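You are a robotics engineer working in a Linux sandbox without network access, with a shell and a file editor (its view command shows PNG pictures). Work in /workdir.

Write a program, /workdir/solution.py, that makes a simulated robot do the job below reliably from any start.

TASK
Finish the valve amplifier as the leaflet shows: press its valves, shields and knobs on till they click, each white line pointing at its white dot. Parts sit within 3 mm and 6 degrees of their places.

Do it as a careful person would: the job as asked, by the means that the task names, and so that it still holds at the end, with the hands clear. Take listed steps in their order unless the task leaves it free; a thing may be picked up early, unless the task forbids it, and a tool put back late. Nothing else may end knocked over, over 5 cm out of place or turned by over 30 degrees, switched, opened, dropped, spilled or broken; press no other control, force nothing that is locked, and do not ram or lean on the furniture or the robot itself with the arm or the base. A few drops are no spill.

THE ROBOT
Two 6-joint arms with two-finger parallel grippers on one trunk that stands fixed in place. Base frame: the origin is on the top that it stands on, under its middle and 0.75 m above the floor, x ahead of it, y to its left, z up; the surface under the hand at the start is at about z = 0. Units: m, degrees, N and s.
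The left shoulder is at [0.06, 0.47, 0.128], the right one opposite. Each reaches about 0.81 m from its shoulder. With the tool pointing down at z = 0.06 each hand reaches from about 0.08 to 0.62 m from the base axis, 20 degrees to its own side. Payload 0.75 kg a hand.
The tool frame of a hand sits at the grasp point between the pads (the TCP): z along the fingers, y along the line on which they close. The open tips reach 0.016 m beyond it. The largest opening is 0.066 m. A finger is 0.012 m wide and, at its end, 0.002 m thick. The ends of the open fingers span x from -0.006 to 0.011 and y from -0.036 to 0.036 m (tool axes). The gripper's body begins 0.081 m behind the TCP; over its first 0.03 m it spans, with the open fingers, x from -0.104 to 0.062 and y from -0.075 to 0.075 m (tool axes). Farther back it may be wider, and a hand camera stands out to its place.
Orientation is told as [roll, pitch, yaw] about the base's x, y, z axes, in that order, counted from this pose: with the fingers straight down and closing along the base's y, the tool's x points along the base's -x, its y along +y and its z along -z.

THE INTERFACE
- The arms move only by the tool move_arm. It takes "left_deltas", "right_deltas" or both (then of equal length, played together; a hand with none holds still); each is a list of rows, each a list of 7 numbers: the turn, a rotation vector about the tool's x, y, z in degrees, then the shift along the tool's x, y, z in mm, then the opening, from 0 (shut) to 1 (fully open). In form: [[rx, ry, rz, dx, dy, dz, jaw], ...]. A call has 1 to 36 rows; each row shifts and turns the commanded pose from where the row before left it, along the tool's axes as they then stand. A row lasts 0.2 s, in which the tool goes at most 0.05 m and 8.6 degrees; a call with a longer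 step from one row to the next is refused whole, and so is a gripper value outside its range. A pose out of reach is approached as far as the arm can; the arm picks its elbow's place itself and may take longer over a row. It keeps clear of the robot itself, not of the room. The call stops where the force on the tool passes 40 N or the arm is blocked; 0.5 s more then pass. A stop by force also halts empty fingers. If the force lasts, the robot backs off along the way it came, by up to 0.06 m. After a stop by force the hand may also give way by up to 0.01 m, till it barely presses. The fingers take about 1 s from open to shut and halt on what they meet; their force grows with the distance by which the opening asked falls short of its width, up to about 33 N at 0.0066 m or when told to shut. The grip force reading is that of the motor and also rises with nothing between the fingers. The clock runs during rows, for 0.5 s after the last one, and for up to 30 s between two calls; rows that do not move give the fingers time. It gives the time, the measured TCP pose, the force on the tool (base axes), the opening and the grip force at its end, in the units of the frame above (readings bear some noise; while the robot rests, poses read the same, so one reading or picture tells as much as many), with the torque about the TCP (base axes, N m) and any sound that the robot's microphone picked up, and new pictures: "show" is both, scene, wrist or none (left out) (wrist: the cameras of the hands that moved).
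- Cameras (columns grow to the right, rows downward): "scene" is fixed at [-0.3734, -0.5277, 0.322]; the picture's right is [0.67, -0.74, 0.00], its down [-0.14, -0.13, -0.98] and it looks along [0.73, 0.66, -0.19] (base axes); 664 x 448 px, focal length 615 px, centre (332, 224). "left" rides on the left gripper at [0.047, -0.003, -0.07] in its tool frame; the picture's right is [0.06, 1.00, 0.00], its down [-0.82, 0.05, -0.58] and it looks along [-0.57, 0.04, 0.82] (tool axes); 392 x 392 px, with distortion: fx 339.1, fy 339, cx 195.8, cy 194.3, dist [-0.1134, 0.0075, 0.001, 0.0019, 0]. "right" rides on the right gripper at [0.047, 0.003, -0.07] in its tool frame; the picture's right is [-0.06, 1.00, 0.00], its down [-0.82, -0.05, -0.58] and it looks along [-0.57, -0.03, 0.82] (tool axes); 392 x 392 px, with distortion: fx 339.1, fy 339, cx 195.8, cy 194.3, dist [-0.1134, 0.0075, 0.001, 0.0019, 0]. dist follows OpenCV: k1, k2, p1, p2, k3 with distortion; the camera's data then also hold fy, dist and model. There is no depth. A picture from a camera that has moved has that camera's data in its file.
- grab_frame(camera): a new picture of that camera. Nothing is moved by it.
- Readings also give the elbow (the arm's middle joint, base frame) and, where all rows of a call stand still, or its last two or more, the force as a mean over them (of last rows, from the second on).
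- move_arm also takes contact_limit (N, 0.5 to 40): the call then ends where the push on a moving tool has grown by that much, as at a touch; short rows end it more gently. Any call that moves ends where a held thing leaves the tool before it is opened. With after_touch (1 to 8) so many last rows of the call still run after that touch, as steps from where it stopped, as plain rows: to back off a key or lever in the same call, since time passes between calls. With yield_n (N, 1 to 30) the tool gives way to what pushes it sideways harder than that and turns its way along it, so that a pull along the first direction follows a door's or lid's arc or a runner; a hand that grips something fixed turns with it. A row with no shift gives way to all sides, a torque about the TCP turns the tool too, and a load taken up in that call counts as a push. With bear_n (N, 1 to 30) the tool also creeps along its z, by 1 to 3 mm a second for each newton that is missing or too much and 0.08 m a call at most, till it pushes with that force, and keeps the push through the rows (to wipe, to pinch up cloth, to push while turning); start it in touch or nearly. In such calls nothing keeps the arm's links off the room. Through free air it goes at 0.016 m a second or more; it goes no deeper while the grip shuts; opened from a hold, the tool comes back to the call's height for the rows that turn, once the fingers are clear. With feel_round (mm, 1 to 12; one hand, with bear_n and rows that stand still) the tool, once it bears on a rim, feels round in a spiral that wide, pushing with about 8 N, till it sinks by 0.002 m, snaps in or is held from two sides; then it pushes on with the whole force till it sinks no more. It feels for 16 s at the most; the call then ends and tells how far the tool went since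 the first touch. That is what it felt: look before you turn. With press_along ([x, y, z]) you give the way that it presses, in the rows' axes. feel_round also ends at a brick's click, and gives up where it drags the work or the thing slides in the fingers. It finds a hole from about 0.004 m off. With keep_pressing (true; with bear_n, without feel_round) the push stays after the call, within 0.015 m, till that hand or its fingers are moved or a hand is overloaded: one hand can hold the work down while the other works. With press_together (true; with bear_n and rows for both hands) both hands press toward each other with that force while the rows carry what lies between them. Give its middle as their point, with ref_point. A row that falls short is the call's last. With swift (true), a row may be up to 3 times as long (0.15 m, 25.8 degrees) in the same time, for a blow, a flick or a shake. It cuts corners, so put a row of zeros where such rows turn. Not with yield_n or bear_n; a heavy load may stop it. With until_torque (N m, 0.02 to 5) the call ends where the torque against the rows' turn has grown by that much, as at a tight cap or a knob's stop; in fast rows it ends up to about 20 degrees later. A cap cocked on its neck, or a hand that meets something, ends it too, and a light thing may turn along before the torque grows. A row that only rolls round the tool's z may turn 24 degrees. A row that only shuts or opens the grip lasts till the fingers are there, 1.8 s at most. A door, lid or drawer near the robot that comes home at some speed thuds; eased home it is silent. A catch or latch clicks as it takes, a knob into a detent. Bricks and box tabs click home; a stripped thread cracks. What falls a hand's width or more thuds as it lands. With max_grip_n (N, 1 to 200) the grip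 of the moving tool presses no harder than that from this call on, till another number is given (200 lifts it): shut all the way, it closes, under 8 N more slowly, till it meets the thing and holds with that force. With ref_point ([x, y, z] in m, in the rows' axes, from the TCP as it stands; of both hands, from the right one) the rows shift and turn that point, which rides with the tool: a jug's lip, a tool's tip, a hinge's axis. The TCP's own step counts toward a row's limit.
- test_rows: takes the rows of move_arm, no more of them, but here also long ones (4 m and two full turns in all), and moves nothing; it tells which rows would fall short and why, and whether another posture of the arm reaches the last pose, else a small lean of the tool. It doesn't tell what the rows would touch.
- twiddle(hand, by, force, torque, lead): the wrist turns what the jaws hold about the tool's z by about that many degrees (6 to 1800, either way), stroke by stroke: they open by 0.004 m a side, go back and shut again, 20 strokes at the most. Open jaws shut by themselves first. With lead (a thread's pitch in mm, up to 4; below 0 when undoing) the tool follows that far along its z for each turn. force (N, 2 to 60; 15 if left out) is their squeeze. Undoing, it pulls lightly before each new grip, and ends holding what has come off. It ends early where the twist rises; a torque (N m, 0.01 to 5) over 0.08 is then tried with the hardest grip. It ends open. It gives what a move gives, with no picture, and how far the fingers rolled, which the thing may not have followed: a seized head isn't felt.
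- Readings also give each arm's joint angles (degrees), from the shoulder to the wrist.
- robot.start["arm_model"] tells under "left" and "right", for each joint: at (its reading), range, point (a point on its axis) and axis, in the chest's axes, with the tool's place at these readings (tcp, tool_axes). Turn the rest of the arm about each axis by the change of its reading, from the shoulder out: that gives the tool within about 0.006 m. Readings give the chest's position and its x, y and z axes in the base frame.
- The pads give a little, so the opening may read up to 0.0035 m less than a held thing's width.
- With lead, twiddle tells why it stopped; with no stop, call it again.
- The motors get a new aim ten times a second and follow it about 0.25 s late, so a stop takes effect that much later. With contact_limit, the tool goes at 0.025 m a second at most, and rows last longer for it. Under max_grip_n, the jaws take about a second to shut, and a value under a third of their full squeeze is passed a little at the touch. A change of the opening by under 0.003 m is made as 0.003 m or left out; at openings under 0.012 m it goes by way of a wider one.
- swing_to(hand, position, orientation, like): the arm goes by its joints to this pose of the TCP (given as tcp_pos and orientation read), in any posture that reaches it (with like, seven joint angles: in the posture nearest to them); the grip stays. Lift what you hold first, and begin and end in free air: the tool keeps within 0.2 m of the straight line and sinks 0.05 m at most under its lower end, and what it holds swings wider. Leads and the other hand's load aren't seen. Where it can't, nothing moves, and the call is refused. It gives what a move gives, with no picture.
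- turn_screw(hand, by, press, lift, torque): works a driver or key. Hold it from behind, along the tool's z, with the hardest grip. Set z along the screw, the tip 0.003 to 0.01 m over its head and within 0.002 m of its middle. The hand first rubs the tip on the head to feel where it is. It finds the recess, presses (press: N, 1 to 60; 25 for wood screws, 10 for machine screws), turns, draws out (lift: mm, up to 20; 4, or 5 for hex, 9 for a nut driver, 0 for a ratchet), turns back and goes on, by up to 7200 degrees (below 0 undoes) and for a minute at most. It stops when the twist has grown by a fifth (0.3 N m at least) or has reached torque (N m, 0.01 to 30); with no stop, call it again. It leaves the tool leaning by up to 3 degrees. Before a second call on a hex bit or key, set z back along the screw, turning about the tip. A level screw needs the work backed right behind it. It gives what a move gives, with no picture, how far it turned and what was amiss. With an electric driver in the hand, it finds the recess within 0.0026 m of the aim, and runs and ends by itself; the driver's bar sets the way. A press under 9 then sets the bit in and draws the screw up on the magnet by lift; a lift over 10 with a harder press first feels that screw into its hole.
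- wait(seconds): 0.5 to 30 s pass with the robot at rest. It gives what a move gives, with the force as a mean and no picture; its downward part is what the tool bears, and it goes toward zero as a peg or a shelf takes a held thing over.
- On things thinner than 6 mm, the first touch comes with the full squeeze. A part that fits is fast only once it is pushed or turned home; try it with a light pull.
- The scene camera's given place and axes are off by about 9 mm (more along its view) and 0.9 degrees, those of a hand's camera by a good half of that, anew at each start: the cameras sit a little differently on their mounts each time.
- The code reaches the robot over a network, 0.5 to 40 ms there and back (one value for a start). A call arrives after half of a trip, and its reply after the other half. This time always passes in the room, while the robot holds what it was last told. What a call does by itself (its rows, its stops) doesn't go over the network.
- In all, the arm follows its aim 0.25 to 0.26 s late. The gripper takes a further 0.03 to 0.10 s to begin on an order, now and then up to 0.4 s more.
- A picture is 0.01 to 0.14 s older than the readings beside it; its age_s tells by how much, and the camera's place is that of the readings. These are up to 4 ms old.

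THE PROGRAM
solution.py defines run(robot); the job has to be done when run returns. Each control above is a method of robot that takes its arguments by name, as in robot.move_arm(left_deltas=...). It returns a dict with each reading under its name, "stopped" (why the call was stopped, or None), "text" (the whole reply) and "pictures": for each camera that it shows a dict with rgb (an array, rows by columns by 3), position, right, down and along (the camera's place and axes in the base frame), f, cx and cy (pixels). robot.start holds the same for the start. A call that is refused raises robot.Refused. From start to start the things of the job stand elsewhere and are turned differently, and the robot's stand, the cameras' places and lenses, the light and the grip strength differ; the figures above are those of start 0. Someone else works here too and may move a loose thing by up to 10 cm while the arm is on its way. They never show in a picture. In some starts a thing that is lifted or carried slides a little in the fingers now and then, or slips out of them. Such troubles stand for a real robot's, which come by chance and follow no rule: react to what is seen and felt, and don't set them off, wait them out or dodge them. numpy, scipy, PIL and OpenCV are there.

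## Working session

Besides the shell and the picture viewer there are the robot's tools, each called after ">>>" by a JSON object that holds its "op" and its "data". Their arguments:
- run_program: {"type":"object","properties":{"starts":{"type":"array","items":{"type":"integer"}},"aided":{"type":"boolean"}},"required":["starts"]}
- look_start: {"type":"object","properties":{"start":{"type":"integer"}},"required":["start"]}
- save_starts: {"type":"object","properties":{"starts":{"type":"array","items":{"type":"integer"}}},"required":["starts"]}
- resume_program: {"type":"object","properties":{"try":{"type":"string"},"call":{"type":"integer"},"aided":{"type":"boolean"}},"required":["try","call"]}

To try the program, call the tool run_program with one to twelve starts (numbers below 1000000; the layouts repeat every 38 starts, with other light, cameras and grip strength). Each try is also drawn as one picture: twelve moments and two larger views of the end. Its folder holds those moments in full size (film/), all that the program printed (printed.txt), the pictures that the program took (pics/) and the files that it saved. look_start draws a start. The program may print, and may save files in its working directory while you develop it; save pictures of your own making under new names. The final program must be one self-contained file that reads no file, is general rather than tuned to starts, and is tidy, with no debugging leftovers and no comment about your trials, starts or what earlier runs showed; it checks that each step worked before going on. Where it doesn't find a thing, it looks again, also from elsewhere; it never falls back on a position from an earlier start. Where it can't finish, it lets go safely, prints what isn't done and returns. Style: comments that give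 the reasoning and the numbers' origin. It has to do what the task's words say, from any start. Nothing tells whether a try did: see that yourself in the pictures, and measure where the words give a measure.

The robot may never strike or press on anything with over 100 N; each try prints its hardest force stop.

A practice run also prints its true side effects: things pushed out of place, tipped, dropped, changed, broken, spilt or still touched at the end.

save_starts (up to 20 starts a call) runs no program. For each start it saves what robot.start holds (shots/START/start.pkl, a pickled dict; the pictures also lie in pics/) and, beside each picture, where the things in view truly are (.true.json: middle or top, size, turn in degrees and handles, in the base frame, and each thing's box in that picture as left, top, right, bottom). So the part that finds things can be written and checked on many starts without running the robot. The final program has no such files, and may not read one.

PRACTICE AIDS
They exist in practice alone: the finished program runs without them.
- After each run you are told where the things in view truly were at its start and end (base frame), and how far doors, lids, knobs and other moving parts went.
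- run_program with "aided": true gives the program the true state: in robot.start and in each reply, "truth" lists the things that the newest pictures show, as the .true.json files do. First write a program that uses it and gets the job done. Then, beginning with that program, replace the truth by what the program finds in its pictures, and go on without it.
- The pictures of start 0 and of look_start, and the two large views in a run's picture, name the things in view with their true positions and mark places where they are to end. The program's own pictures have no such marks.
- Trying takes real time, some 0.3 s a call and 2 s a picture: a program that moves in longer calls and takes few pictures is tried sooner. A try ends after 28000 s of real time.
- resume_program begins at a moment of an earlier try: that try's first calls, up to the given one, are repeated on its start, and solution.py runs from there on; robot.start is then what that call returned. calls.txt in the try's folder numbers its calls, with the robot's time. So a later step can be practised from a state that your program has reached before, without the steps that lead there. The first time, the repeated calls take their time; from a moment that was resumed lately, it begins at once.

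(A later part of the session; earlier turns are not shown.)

>>> {"op": "run_program", "data": {"starts": [1], "aided": true}}

```text
start 1: the program ran to its end; ended at 32 s after 37 calls; force stops 0; side effects: none; picture: runs/004_start1/film.png
truly, at the start (base frame, m): valve amplifier middle [0.305, 0.05, 0.051], turned -90.0 degrees; short valve middle [0.218, 0.381, 0.015], turned 97.0 degrees; short valve middle [0.279, 0.187, 0.015], turned -82.0 degrees; tall valve middle [0.33, 0.296, 0.058], turned -90.0 degrees; tall valve middle [0.345, 0.18, 0.049], turned 75.0 degrees; valve shield middle [0.373, -0.128, 0.026], turned 3.0 degrees; valve shield middle [0.319, -0.218, 0.027], turned 65.0 degrees; pointer knob middle [0.232, -0.122, 0.017], turned -92.0 degrees; pointer knob middle [0.285, -0.084, 0.011], turned 177.0 degrees; pointer knob middle [0.207, -0.188, 0.017], turned -43.0 degrees; knob board middle [0.286, -0.163, 0.004], turned -92.0 degrees; valve board middle [0.295, 0.265, 0.012], turned -90.0 degrees; red plug middle [0.262, -0.291, 0.007], turned 90.0 degrees; amplifier leaflet middle [0.574, 0.167, 0.133], turned -87.0 degrees; red patch lead middle [0.391, -0.312, 0.003]; red plug middle [0.262, -0.333, 0.007], turned 90.0 degrees
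truly, at the end (base frame, m): valve amplifier middle [0.305, 0.05, 0.051], turned -90.0 degrees; short valve middle [0.218, 0.381, 0.015], turned 97.0 degrees; short valve middle [0.279, 0.187, 0.015], turned -82.0 degrees; tall valve middle [0.33, 0.296, 0.058], turned -90.0 degrees; tall valve middle [0.345, 0.18, 0.049], turned 75.0 degrees; valve shield middle [0.373, -0.128, 0.026], turned 3.0 degrees; valve shield middle [0.319, -0.218, 0.027], turned 65.0 degrees; pointer knob middle [0.232, -0.122, 0.017], turned -92.0 degrees; pointer knob middle [0.285, -0.084, 0.011], turned 177.0 degrees; pointer knob middle [0.207, -0.188, 0.017], turned -43.0 degrees; knob board middle [0.286, -0.163, 0.004], turned -92.0 degrees; red plug middle [0.262, -0.291, 0.007], turned 90.0 degrees; valve board middle [0.295, 0.265, 0.012], turned -90.0 degrees; red plug middle [0.262, -0.333, 0.007], turned 90.0 degrees; red patch lead middle [0.391, -0.312, 0.003]; green plug middle [0.262, -0.374, 0.007], turned 90.0 degrees
 [0.25 0.1  0.13] err mm [ 6.  11.3 -7. ] deg [ 0.7968 -3.0986  0.0824] F [5.4, -8.9, 0.2] q [58.7, 14.9, 0.0, 90.9, 5.7, 78.6, 57.4] None
left t 7.9 cmd [0.25 0.   0.13] err mm [ 5.9 12.3 -2.4] deg [ 0.  -3.8  0. ] F [-5.3, 10.2, -2.8] q [64.6, 31.6, 0.0, 63.3, 5.7, 87.8, 64.1] None
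left t 10.1 cmd [0.33 0.17 0.2 ] err mm [ 1.3 10.8 -1.8] deg [ 0.4203 -3.2007  0.0621] F [3.1, -6.7, 1.9] q [60.9, -3.7, 0.0, 106.4, -32.4, 64.1, 71.8] None
left t 11.8 cmd [0.42 0.25 0.19] err mm [-2.  12.5  5.6] deg [ 0.2585 -2.8998  0.2565] F [-1.2, -0.3, -1.7] q [40.0, -5.0, 0.0, 108.2, -26.0, 53.6, 51.4] None
left t 13.8 cmd [0.42 0.09 0.19] err mm [ 1.6 11.  11.5] deg [-0.1702 -3.4    -0.1051] F [-4.5, 7.6, -2.5] q [55.7, 17.5, 0.0, 77.8, -29.4, 67.1, 63.0] None
left t 14.9 cmd [0.44 0.09 0.14] err mm [ 6.4 13.5 13.9] deg [ 0.0959 -3.4999  0.137 ] F [-6.6, 6.8, -2.6] q [50.1, 25.0, 0.0, 72.2, -19.3, 68.5, 55.0] None
left t 16.7 cmd [0.44 0.22 0.14] err mm [ 3.8 10.6  5.2] deg [ 0.37   -2.8003  0.046 ] F [6.7, -5.9, -0.1] q [38.1, 8.3, 0.0, 98.5, -17.1, 56.3, 45.5] None
left t 18.9 cmd [0.28 0.28 0.2 ] err mm [ 3.3 10.1 -1.8] deg [ 0.0919 -3.6001 -0.1312] F [6.7, -4.5, 0.7] q [32.8, -4.5, 0.0, 102.6, 8.8, 95.9, 32.5] None
left t 21.1 cmd [0.2   0.381 0.06 ] err mm [ 8.   9.2 -4.3] deg [-0.5093 -3.5987 -0.3156] F [4.9, -3.6, 0.4] q [29.9, -29.4, 0.0, 152.4, -1.6, 53.7, 30.4] None
left t 22.4 cmd [0.2   0.381 0.13 ] err mm [ 4.1 11.2 -9.1] deg [-0.0942 -3.3002  0.1971] F [0.8, 0.2, -4.7] q [30.3, -37.4, 0.0, 143.3, -1.6, 71.2, 30.9] None
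left t 23.9 cmd [0.28  0.296 0.13 ] err mm [ 3.6 13.9 -0.6] deg [-0.1916 -3.2005  0.2943] F [-4.9, 3.7, -1.1] q [36.8, -14.2, 0.0, 124.6, -1.9, 67.0, 37.8] None
left t 25.5 cmd [0.26  0.187 0.1  ] err mm [ 6.4 15.6  0.1] deg [ 0.1057 -3.2998  0.2028] F [-4.1, 4.2, -0.6] q [54.0, 0.1, 0.0, 115.2, -3.1, 62.9, 55.5] None
right t 27.3 cmd [ 0.28 -0.16  0.17] err mm [-1.4 -3.6 -2. ] deg [ 0.0934 -0.4002 -0.2339] F [-5.4, -5.5, -3.6] q [46.9, 12.5, 0.0, 87.4, 14.4, 93.5, 46.3] None
right t 29.1 cmd [ 0.21 -0.15  0.06] err mm [-0.3 -1.1 -2.2] deg [-0.4    0.3    0.001] F [4.8, 8.0, -0.6] q [64.8, 7.8, 0.0, 114.3, 0.1, 58.4, 64.7] None
right t 30.5 cmd [ 0.28 -0.12  0.08] err mm [-1.7 -3.6  1.8] deg [ 0.2    -0.2     0.0003] F [-3.8, -6.9, -1.5] q [57.8, 14.8, 0.0, 99.1, 0.0, 65.9, 57.8] None
right t 31.9 cmd [ 0.28 -0.21  0.08] err mm [-0.3  1.8 -2. ] deg [-0.2003  0.2998  0.1005] F [5.4, 6.3, -0.5] q [49.9, 4.0, 0.0, 114.9, 0.1, 61.4, 49.7] None
```

```bash
cd /workdir; ls -R runs/004_start1 | head -70 | tr '\n' ' '; cat runs/004_start1/calls.txt | head -5 | cut -c1-300; head -c 7000 runs/004_start1/printed.txt | cut -c1-700; cat > mm.py <<'E'
import sys,cv2,numpy as np
# mm.py out scale cols files...
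out=sys.argv[1];sc=float(sys.argv[2]);cols=int(sys.argv[3]);fs=sys.argv[4:]
ims=[]
for f in fs:
    im=cv2.imread(f); im=cv2.resize(im,None,fx=sc,fy=sc,interpolation=cv2.INTER_CUBIC if sc>1 else cv2.INTER_AREA)
    cv2.putText(im,f.split('/')[-1][:-4],(3,14),0,0.5,(0,255,255),1); ims.append(im)
h=max(i.shape[0] for i in ims);w=max(i.shape[1] for i in ims)
ims=[cv2.copyMakeBorder(i,0,h-i.shape[0],0,w-i.shape[1],0) for i in ims]
while len(ims)%cols: ims.append(ims[0]*0)
cv2.imwrite(out,np.vstack([np.hstack(ims[i:i+cols]) for i in range(0,len(ims),cols)]))
E
ls runs/004_start1/pics/*.png
```

```text
runs/004_start1: calls.txt film film.png log.pkl pics printed.txt solution.py  runs/004_start1/film: 00_0s.png 01_6s.png 02_6s.png 03_12s.png 04_19s.png 05_19s.png 06_24s.png 07_24s.png 08_29s.png 09_32s.png 10_32s.png 11_32s.png  runs/004_start1/pics: 000_left.json 000_left.png 000_right.json 000_right.png 000_scene.json 000_scene.png 003_left.json 003_left.png 005_left.json 005_left.png 008_left.json 008_left.png 010_left.json 010_left.png 012_left.json 012_left.png 015_left.json 015_left.png 017_left.json 017_left.png 019_left.json 019_left.png 021_left.json 021_left.png 024_left.json 024_left.png 026_left.json 026_left.png 030_left.json 030_left.png 032_left.json 032_left.png 034_right.json 034_right.png 037_right.json 037_right.png 039_right.json 039_right.png 041_right.json 041_right.png 042_scene.json 042_scene.png 1 1.8 s move_arm
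2 3.3 s move_arm
3 3.3 s grab_frame
4 4.7 s move_arm
5 4.7 s grab_frame
['Refused', 'start']
[{'name': 'valve amplifier', 'centre': [0.305, 0.05, 0.051], 'size': [0.222, 0.184, 0.102], 'yaw': -90.0, 'tilt': 0, 'foot_top_z': [0.0, 0.102]}, {'name': 'short valve', 'centre': [0.218, 0.381, 0.015], 'size': [0.03, 0.03, 0.069], 'yaw': 97.0, 'tilt': 92, 'foot_top_z': [-0.004, 0.033]}, {'name': 'short valve', 'centre': [0.279, 0.187, 0.015], 'size': [0.03, 0.03, 0.069], 'yaw': -82.0, 'tilt': 92, 'foot_top_z': [-0.004, 0.033]}, {'name': 'tall valve', 'centre': [0.33, 0.296, 0.058], 'size': [0.03, 0.03, 0.095], 'yaw': -90.0, 'tilt': 0, 'foot_top_z': [0.01, 0.105]}, {'name': 'tall valve', 'centre': [0.345, 0.18, 0.049], 'size': [0.03, 0.03, 0.095], 'yaw': 75.0, 'tilt': 34, 'foot_top_z': [-0.0
right t 1.8 cmd [ 0.3  -0.25  0.25] err mm [-0.7 -0.7 -3.8] deg [-0.1993  0.4003 -0.1993] F [5.7, 5.4, 3.7] q [42.4, -6.3, 0.0, 93.8, 0.1, 93.0, 42.6] None
left t 3.3 cmd [0.305 0.05  0.22 ] err mm [ 0.1 10.5  2.3] deg [ 0.1609 -3.8003 -0.3092] F [-8.9, 9.9, -4.2] q [49.7, 44.9, 0.0, 26.8, 29.2, 126.3, 63.2] None
clock: 3.3
left_tcp_pos: [0.3051, 0.0605, 0.2223]
left_orientation: [0.2, 31.2, -0.2]
left_ft_force: [-8.9, 9.9, -4.2]
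left_ft_torque: [-0.13, -0.13, 0.11]
left_width: 0.0659
left_grip_force: 0.0
left_joint angles: [49.7, 44.9, 0.0, 26.8, 29.2, 126.3, 63.2]
left_elbow: [0.224, 0.2761, 0.2989]
left hand out of reach, approached as far as the arm can: row 5 (row 5: joint 5 at its end (1 is at the shoulder); short by 0.012 m and 4.0 degrees)
right_tcp_pos: [0.2992, -0.2509, 0.2461]
right_orientation: [-0.2, 0.4, -0.2]
right_ft_force: [4.3, 4.8, 2.4]
right_ft_torque: [-0.08, 0.12, -0.03]
right_width: 0.0659
right_grip_force: 0.2
right_joint angles: [42.4, -6.3, 0.0, 93.8, 0.1, 93.0, 42.6]
right_elbow: [0.0791, -0.4521, 0.4331]
left joints allow a turn about the tool's z of: [230.0, -110.0]
chest position: [-0.0001, 0.0, 0.128]
chest axes: [[1.0, 0.0, 0.0], [0.0, 1.0, 0.0], [0.0, 0.0, 1.0]]
{'stopped': None, 'text': 'taken', 'taken': '', 'truth': [{'name': 'valve amplifier', 'centre': [0.305, 0.05, 0.051], 'size': [0.222, 0.184, 0.102], 'yaw': -90.0, 'tilt': 0, 'foot_top_z': [0.0, 0.102]}, {'name': 'short valve', 'centre': [0.218, 0.381, 0.015], 'size': [0.03, 0.03, 0.069], 'yaw': 97.0, 'tilt': 92, 'foot_top_z': [-0.004, 0.033]}, {'name': 'short valve', 'centre': [0.279, 0.187, 0.015], 'size': [0.03, 0.03, 0.069], 'yaw': -82.0, 'tilt': 92, 'foot_top_z': [-0.004, 0.033]}, {'name': 'tall valve', 'centre': [0.33, 0.296, 0.058], 'size': [0.03, 0.03, 0.095], 'yaw': -90.0, 'tilt': 0, 'foot_top_z': [0.01, 0.105]}, {'name': 'tall valve', 'centre': [0.345, 0.18, 0.049], 'size': [0.03, 0
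left t 4.7 cmd [0.28 0.05 0.14] err mm [ 6.   9.6 -9.5] deg [ 1.182  -2.6927 -0.076 ] F [9.7, -11.9, 0.4] q [51.2, 38.2, 0.0, 57.1, 24.9, 105.6, 53.8] None
left t 6.3 cmd [0.25 0.1  0.13] err mm [ 6.  11.3 -7. ] deg [ 0.7968 -3.0986  0.0824] F [5.4, -8.9, 0.2] q [58.7, 14.9, 0.0, 90.9, 5.7, 78.6, 57.4] None
left t 7.9 cmd [0.25 0.   0.13] err mm [ 5.9 12.3 -2.4] deg [ 0.  -3.8  0. ] F [-5.3, 10.2, -2.8] q [64.6, 31.6, 0.0, 63.3, 5.7, 87.8, 64.1] None
left t 10.1 cmd [0.33 0.17 0.2 ] err mm [ 1.3 10.8 -1.8] deg [ 0.4203 -3.2007  0.0621] F [3.1, -6.7, 1.9] q [60.9, -3.7, 0.0, 106.4, -32.4, 64.1, 71.8] None
left t 11.8 cmd [0.42 0.25 0.19] err mm [-2.  12.5  5.6] deg [ 0.2585 -2.8998  0.2565] F [-1.2, -0.3, -1.7] q [40.0, -5.0, 0.0, 108.2, -26.0, 53.6, 51.4] None
left t 13.8 cmd [0.42 0.09 0.19] err mm [ 1.6 11.  11.5] deg [-0.1702 -3.4    -0.1051] F [-4.5, 7.6, -2.5] q [55.7, 17.5, 0.0, 77.8, -29.4, 67.1, 63.0] None
left t 14.9 cmd [0.44 0.09 0.14] err mm [ 6.4 13.5 13.9] deg [ 0.0959 -3.4999  0.137 ] F [-6.6, 6.8, -2.6]
runs/004_start1/pics/000_left.png
runs/004_start1/pics/000_right.png
runs/004_start1/pics/000_scene.png
runs/004_start1/pics/003_left.png
runs/004_start1/pics/005_left.png
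runs/004_start1/pics/008_left.png
runs/004_start1/pics/010_left.png
runs/004_start1/pics/012_left.png
runs/004_start1/pics/015_left.png
runs/004_start1/pics/017_left.png
runs/004_start1/pics/019_left.png
runs/004_start1/pics/021_left.png
runs/004_start1/pics/024_left.png
runs/004_start1/pics/026_left.png
runs/004_start1/pics/030_left.png
runs/004_start1/pics/032_left.png
runs/004_start1/pics/034_right.png
runs/004_start1/pics/037_right.png
runs/004_start1/pics/039_right.png
runs/004_start1/pics/041_right.png
runs/004_start1/pics/042_scene.png
```

```bash
cd /workdir; p=runs/004_start1/pics; python3 mm.py v/a.png 1.7 2 $p/003_left.png $p/005_left.png $p/008_left.png $p/010_left.png; python3 - <<'E'
import cv2,numpy as np
p='runs/004_start1/pics/'
ims=[cv2.resize(cv2.imread(p+f)[::-1,::-1],None,fx=1.7,fy=1.7,interpolation=cv2.INTER_CUBIC) for f in ['015_left.png','017_left.png','021_left.png','019_left.png']]
cv2.imwrite('v/b.png',np.vstack([np.hstack(ims[:2]),np.hstack(ims[2:])]))
E
```

```text
(no output)
```

View /workdir/v/a.png

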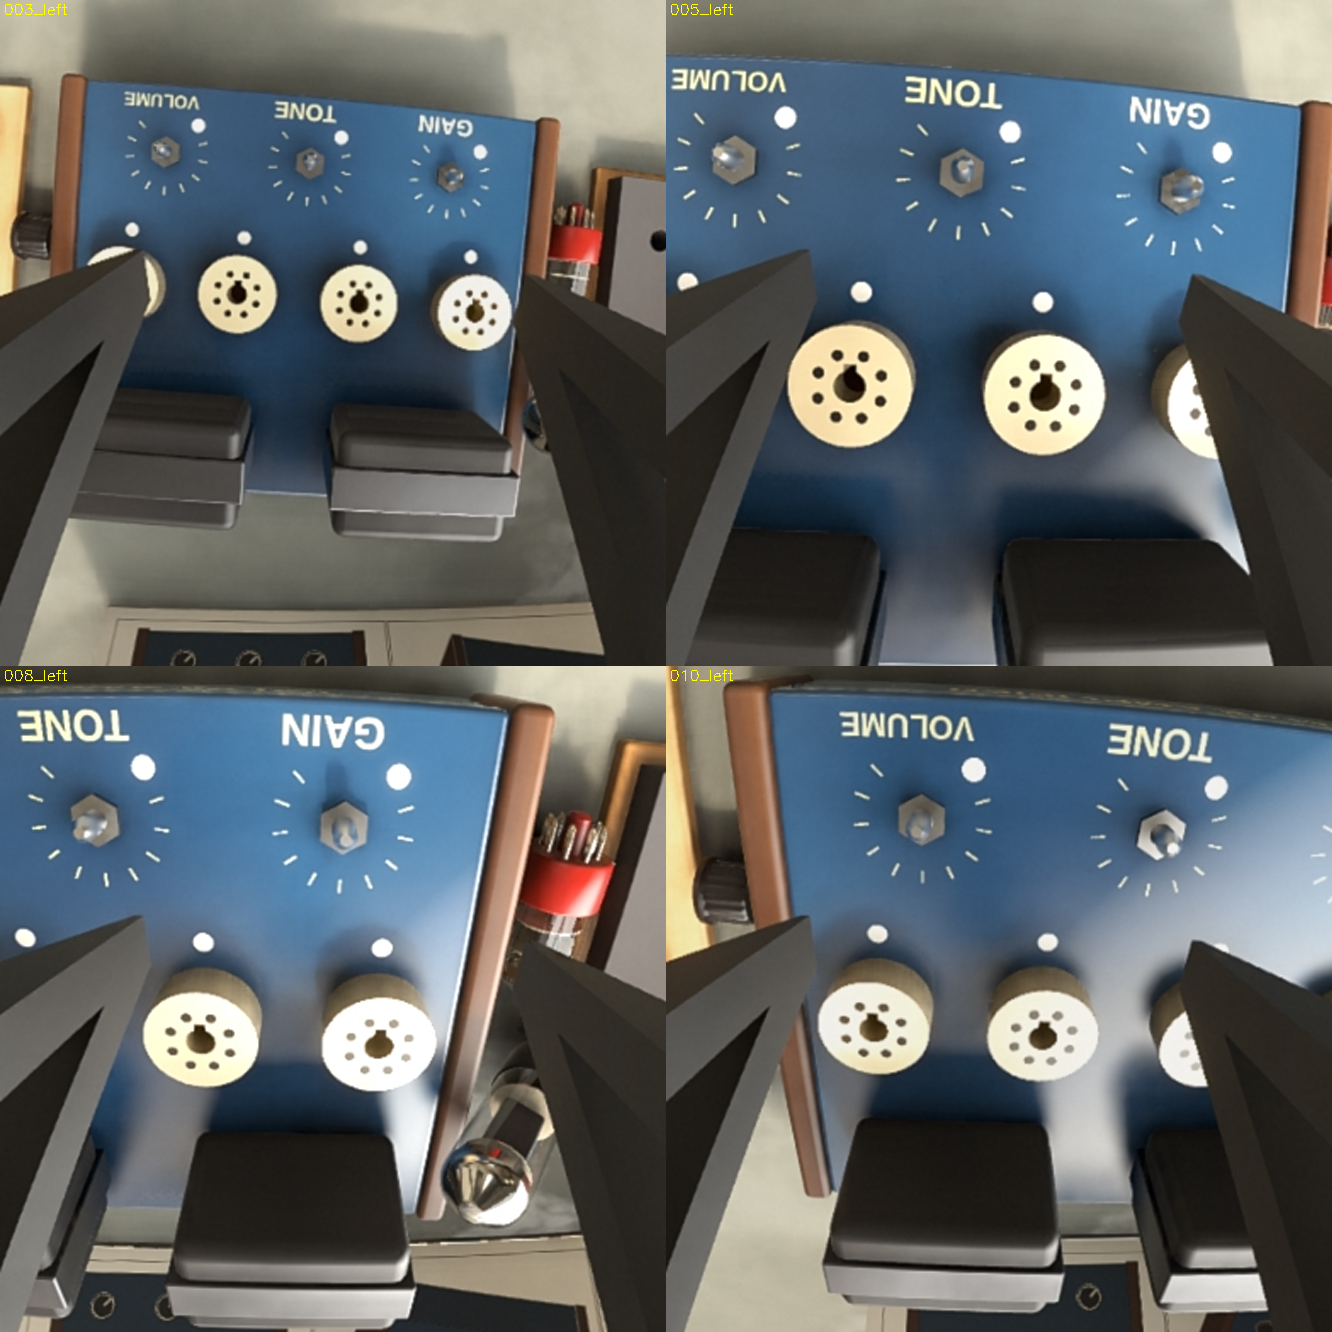

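View /workdir/v/b.png

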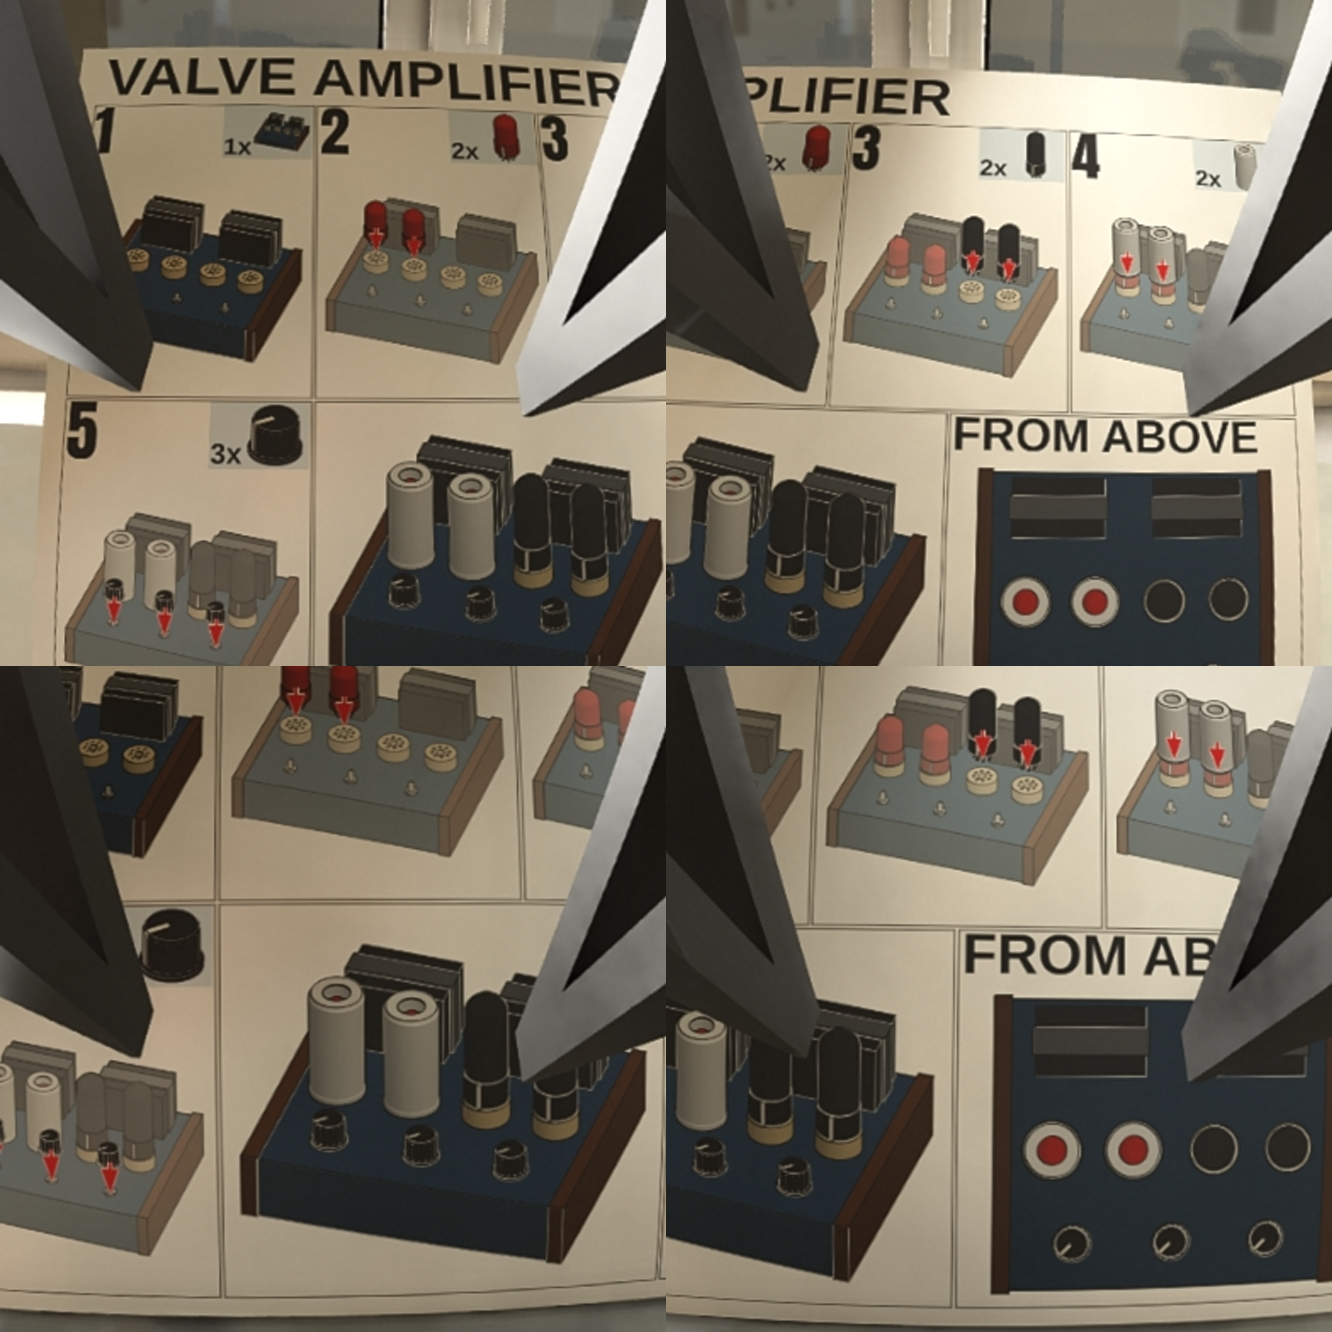

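```bash
cd /workdir; p=runs/004_start1/pics; python3 mm.py v/a.png 1.3 3 $p/024_left.png $p/026_left.png $p/030_left.png $p/032_left.png $p/034_right.png $p/037_right.png $p/039_right.png $p/041_right.png
```

```text
(no output)
```

View /workdir/v/a.png

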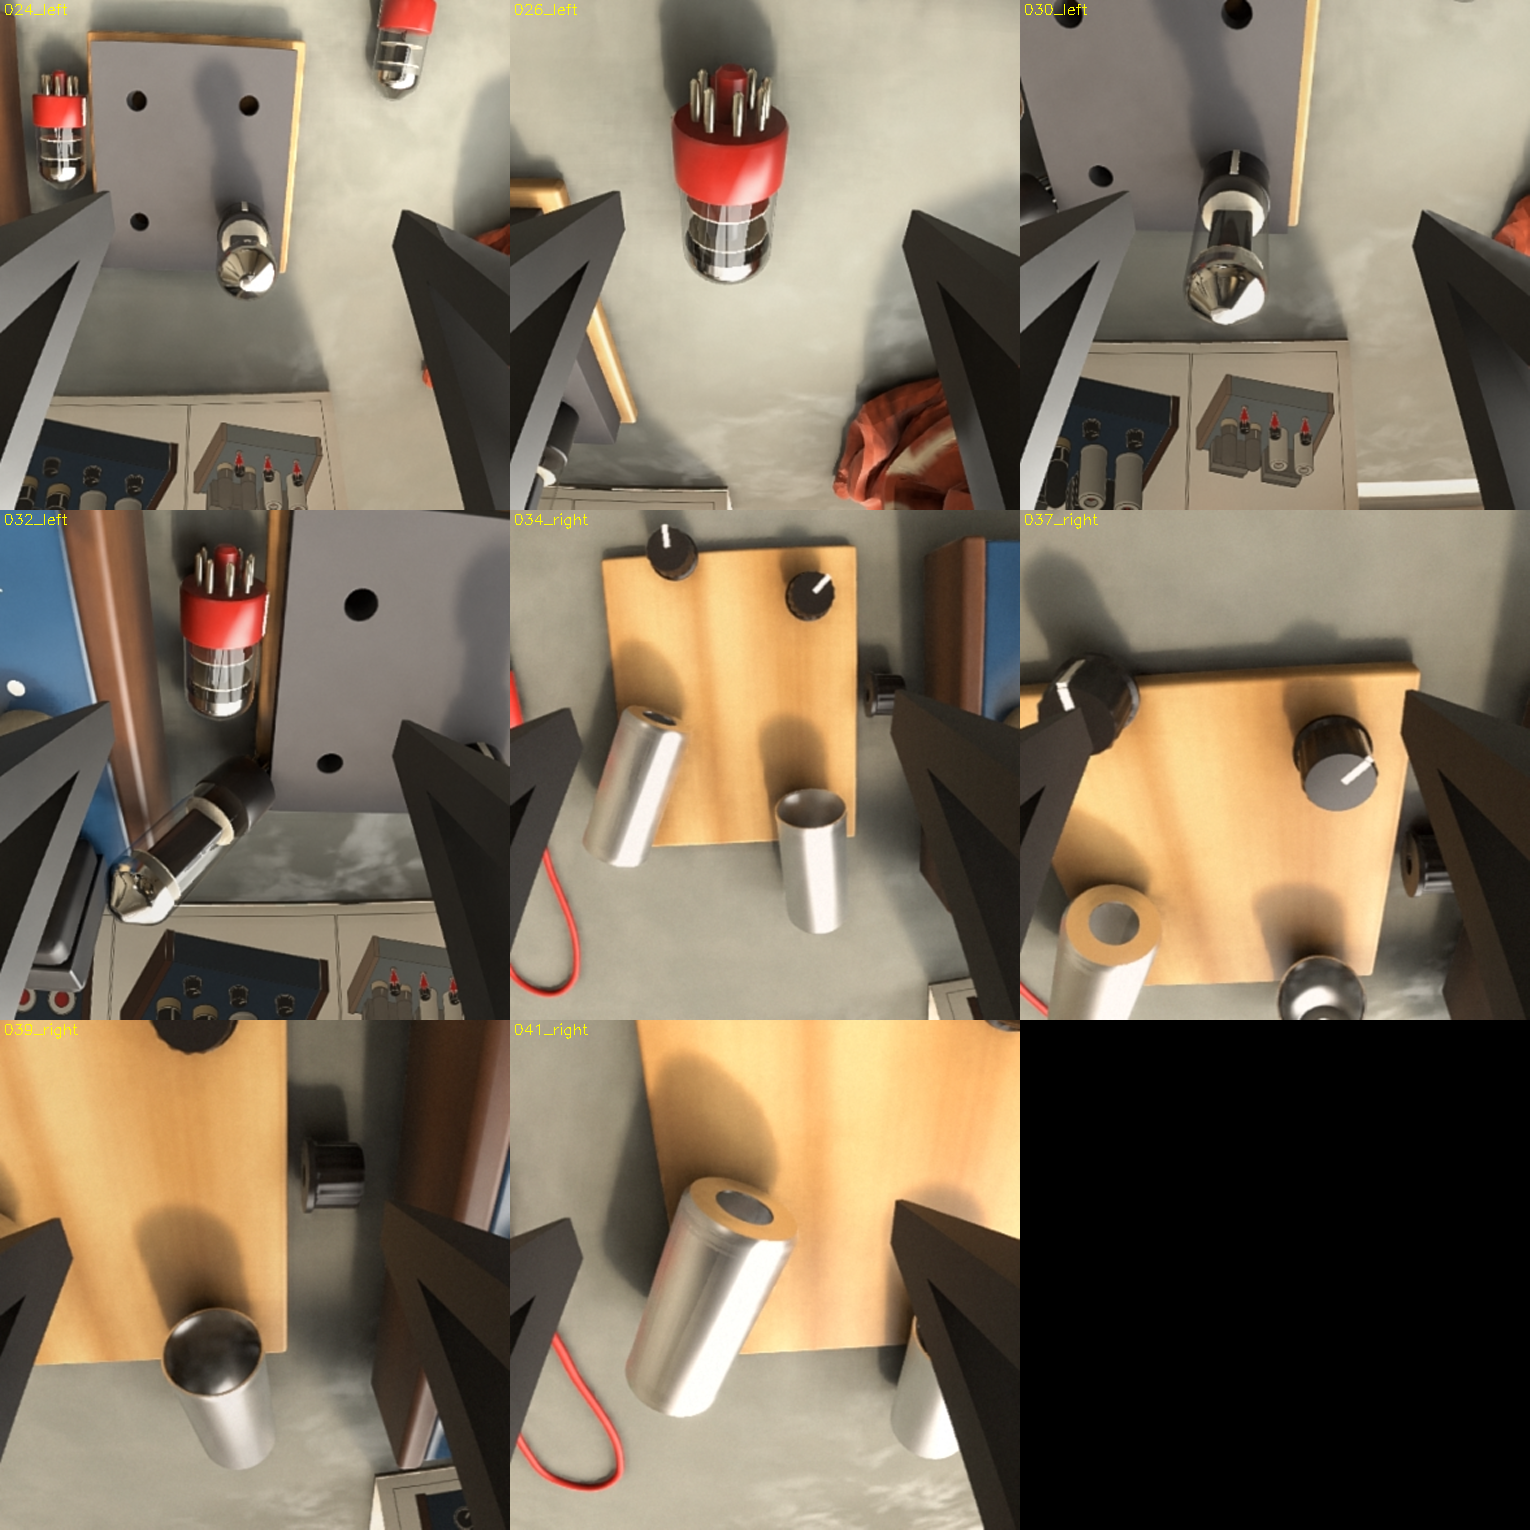

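>>> {"op": "run_program", "data": {"starts": [4], "aided": true}}

```text
start 4: the program ran to its end; ended at 24 s after 21 calls; force stops 0; side effects: none; picture: runs/005_start4/film.png
truly, at the start (base frame, m): valve amplifier middle [0.306, 0.058, 0.051], turned -19.0 degrees; short valve middle [0.26, 0.296, 0.045], turned -90.0 degrees; short valve middle [0.26, 0.234, 0.045], turned -90.0 degrees; tall valve middle [0.33, 0.296, 0.058], turned -90.0 degrees; tall valve middle [0.33, 0.234, 0.058], turned -90.0 degrees; valve shield middle [0.361, -0.161, 0.046], turned -94.0 degrees; valve shield middle [0.356, -0.229, 0.046], turned -94.0 degrees; pointer knob middle [0.237, -0.163, 0.017], turned 163.0 degrees; pointer knob middle [0.297, -0.191, 0.017], turned -94.0 degrees; pointer knob middle [0.205, -0.204, 0.011], turned 89.0 degrees; knob board middle [0.309, -0.192, 0.004], turned -94.0 degrees; valve board middle [0.295, 0.265, 0.012], turned -90.0 degrees; amplifier leaflet middle [0.595, 0.032, 0.133], turned -85.0 degrees; red plug middle [0.262, -0.291, 0.007], turned 90.0 degrees; red patch lead middle [0.392, -0.312, 0.003]; red plug middle [0.262, -0.333, 0.007], turned 90.0 degrees
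truly, at the end (base frame, m): valve amplifier middle [0.306, 0.058, 0.051], turned -19.0 degrees; short valve middle [0.26, 0.296, 0.045], turned -90.0 degrees; short valve middle [0.26, 0.234, 0.045], turned -90.0 degrees; tall valve middle [0.33, 0.296, 0.058], turned -90.0 degrees; tall valve middle [0.33, 0.234, 0.058], turned -90.0 degrees; valve shield middle [0.361, -0.161, 0.046], turned -94.0 degrees; valve shield middle [0.356, -0.229, 0.046], turned -94.0 degrees; pointer knob middle [0.237, -0.163, 0.017], turned 163.0 degrees; pointer knob middle [0.297, -0.191, 0.017], turned -94.0 degrees; pointer knob middle [0.205, -0.204, 0.011], turned 89.0 degrees; knob board middle [0.309, -0.192, 0.004], turned -94.0 degrees; red plug middle [0.262, -0.291, 0.007], turned 90.0 degrees; valve board middle [0.295, 0.265, 0.012], turned -90.0 degrees; red plug middle [0.262, -0.333, 0.007], turned 90.0 degrees; red patch lead middle [0.392, -0.312, 0.003]; amplifier leaflet middle [0.595, 0.032, 0.133], turned -85.0 degrees
right t 1.4 cmd [ 0.3  -0.1   0.17] err mm [ 1.7  1.  -7.3] deg [-0.6     0.3     0.0016] F [6.3, 8.8, 1.7] q [56.9, 17.5, 0.0, 79.0, 0.0, 84.2, 56.8] None
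every row is in reach
left t 5.1 cmd [0.3  0.1  0.22] err mm [1.6 0.9 4.7] deg [-0.515  -0.9012 -0.0822] F [0.0, -0.7, 2.5] q [40.3, -5.5, 0.0, 114.0, 59.9, 46.3, -84.2] None
right t 8.4 cmd [ 0.3  -0.1   0.17] err mm [ 1.3 -0.3 -5.6] deg [-0.6002  0.1995  0.099 ] F [4.1, 8.2, 0.5] q [56.9, 17.1, 0.0, 79.2, -0.1, 84.2, 146.8] None
right t 11.1 cmd [ 0.3  -0.1   0.17] err mm [ 1.   0.  -5.1] deg [-0.5002  0.1996  0.0991] F [3.7, 6.0, -0.8] q [57.0, 17.0, 0.0, 79.2, -0.1, 84.2, 146.9] None
left t 12.5 cmd [0.3  0.02 0.2 ] err mm [-3.   2.4 -1.4] deg [ 0.096  -0.0003 -0.3   ] F [-4.0, 5.1, -1.9] q [50.0, 5.9, 0.0, 105.0, 59.5, 37.9, -79.2] None
right t 14.8 cmd [ 0.3  -0.1   0.17] err mm [ 0.2 -0.6 -4.5] deg [-0.6003  0.2995  0.0984] F [2.0, 4.1, -0.7] q [57.0, 17.0, 0.0, 79.2, -0.1, 84.4, 146.9] None
left t 15.9 cmd [0.3  0.06 0.2 ] err mm [ 1.5 -1.6 -4.4] deg [ 0.3959 -0.0581 -0.1181] F [6.4, -6.3, -0.5] q [45.8, 1.9, 0.0, 110.6, 61.6, 40.5, -84.1] None
right t 20.3 cmd [ 0.3  -0.1   0.17] err mm [-0.9  0.3 -3.8] deg [-0.4999  0.1004 -0.0996] F [0.8, 0.9, -0.9] q [57.2, 16.9, 0.0, 79.2, -0.1, 84.4, 57.3] None
right t 23.6 cmd [ 0.3  -0.1   0.17] err mm [-0.8 -0.5 -3.1] deg [-0.5996  0.1021 -0.4005] F [1.3, 0.1, -0.9] q [57.2, 16.8, 0.0, 79.2, -0.2, 84.6, -32.5] None
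wall 7.8166773319244385
```

```bash
cd /workdir; p=$(ls -d runs/*_start4 | tail -1)/pics; python3 mm.py v/a.png 1.3 3 $(ls $p/*_left.png | tail -n +2) $(ls $p/*_right.png | tail -n +2 | head -3)
```

```text
(no output)
```

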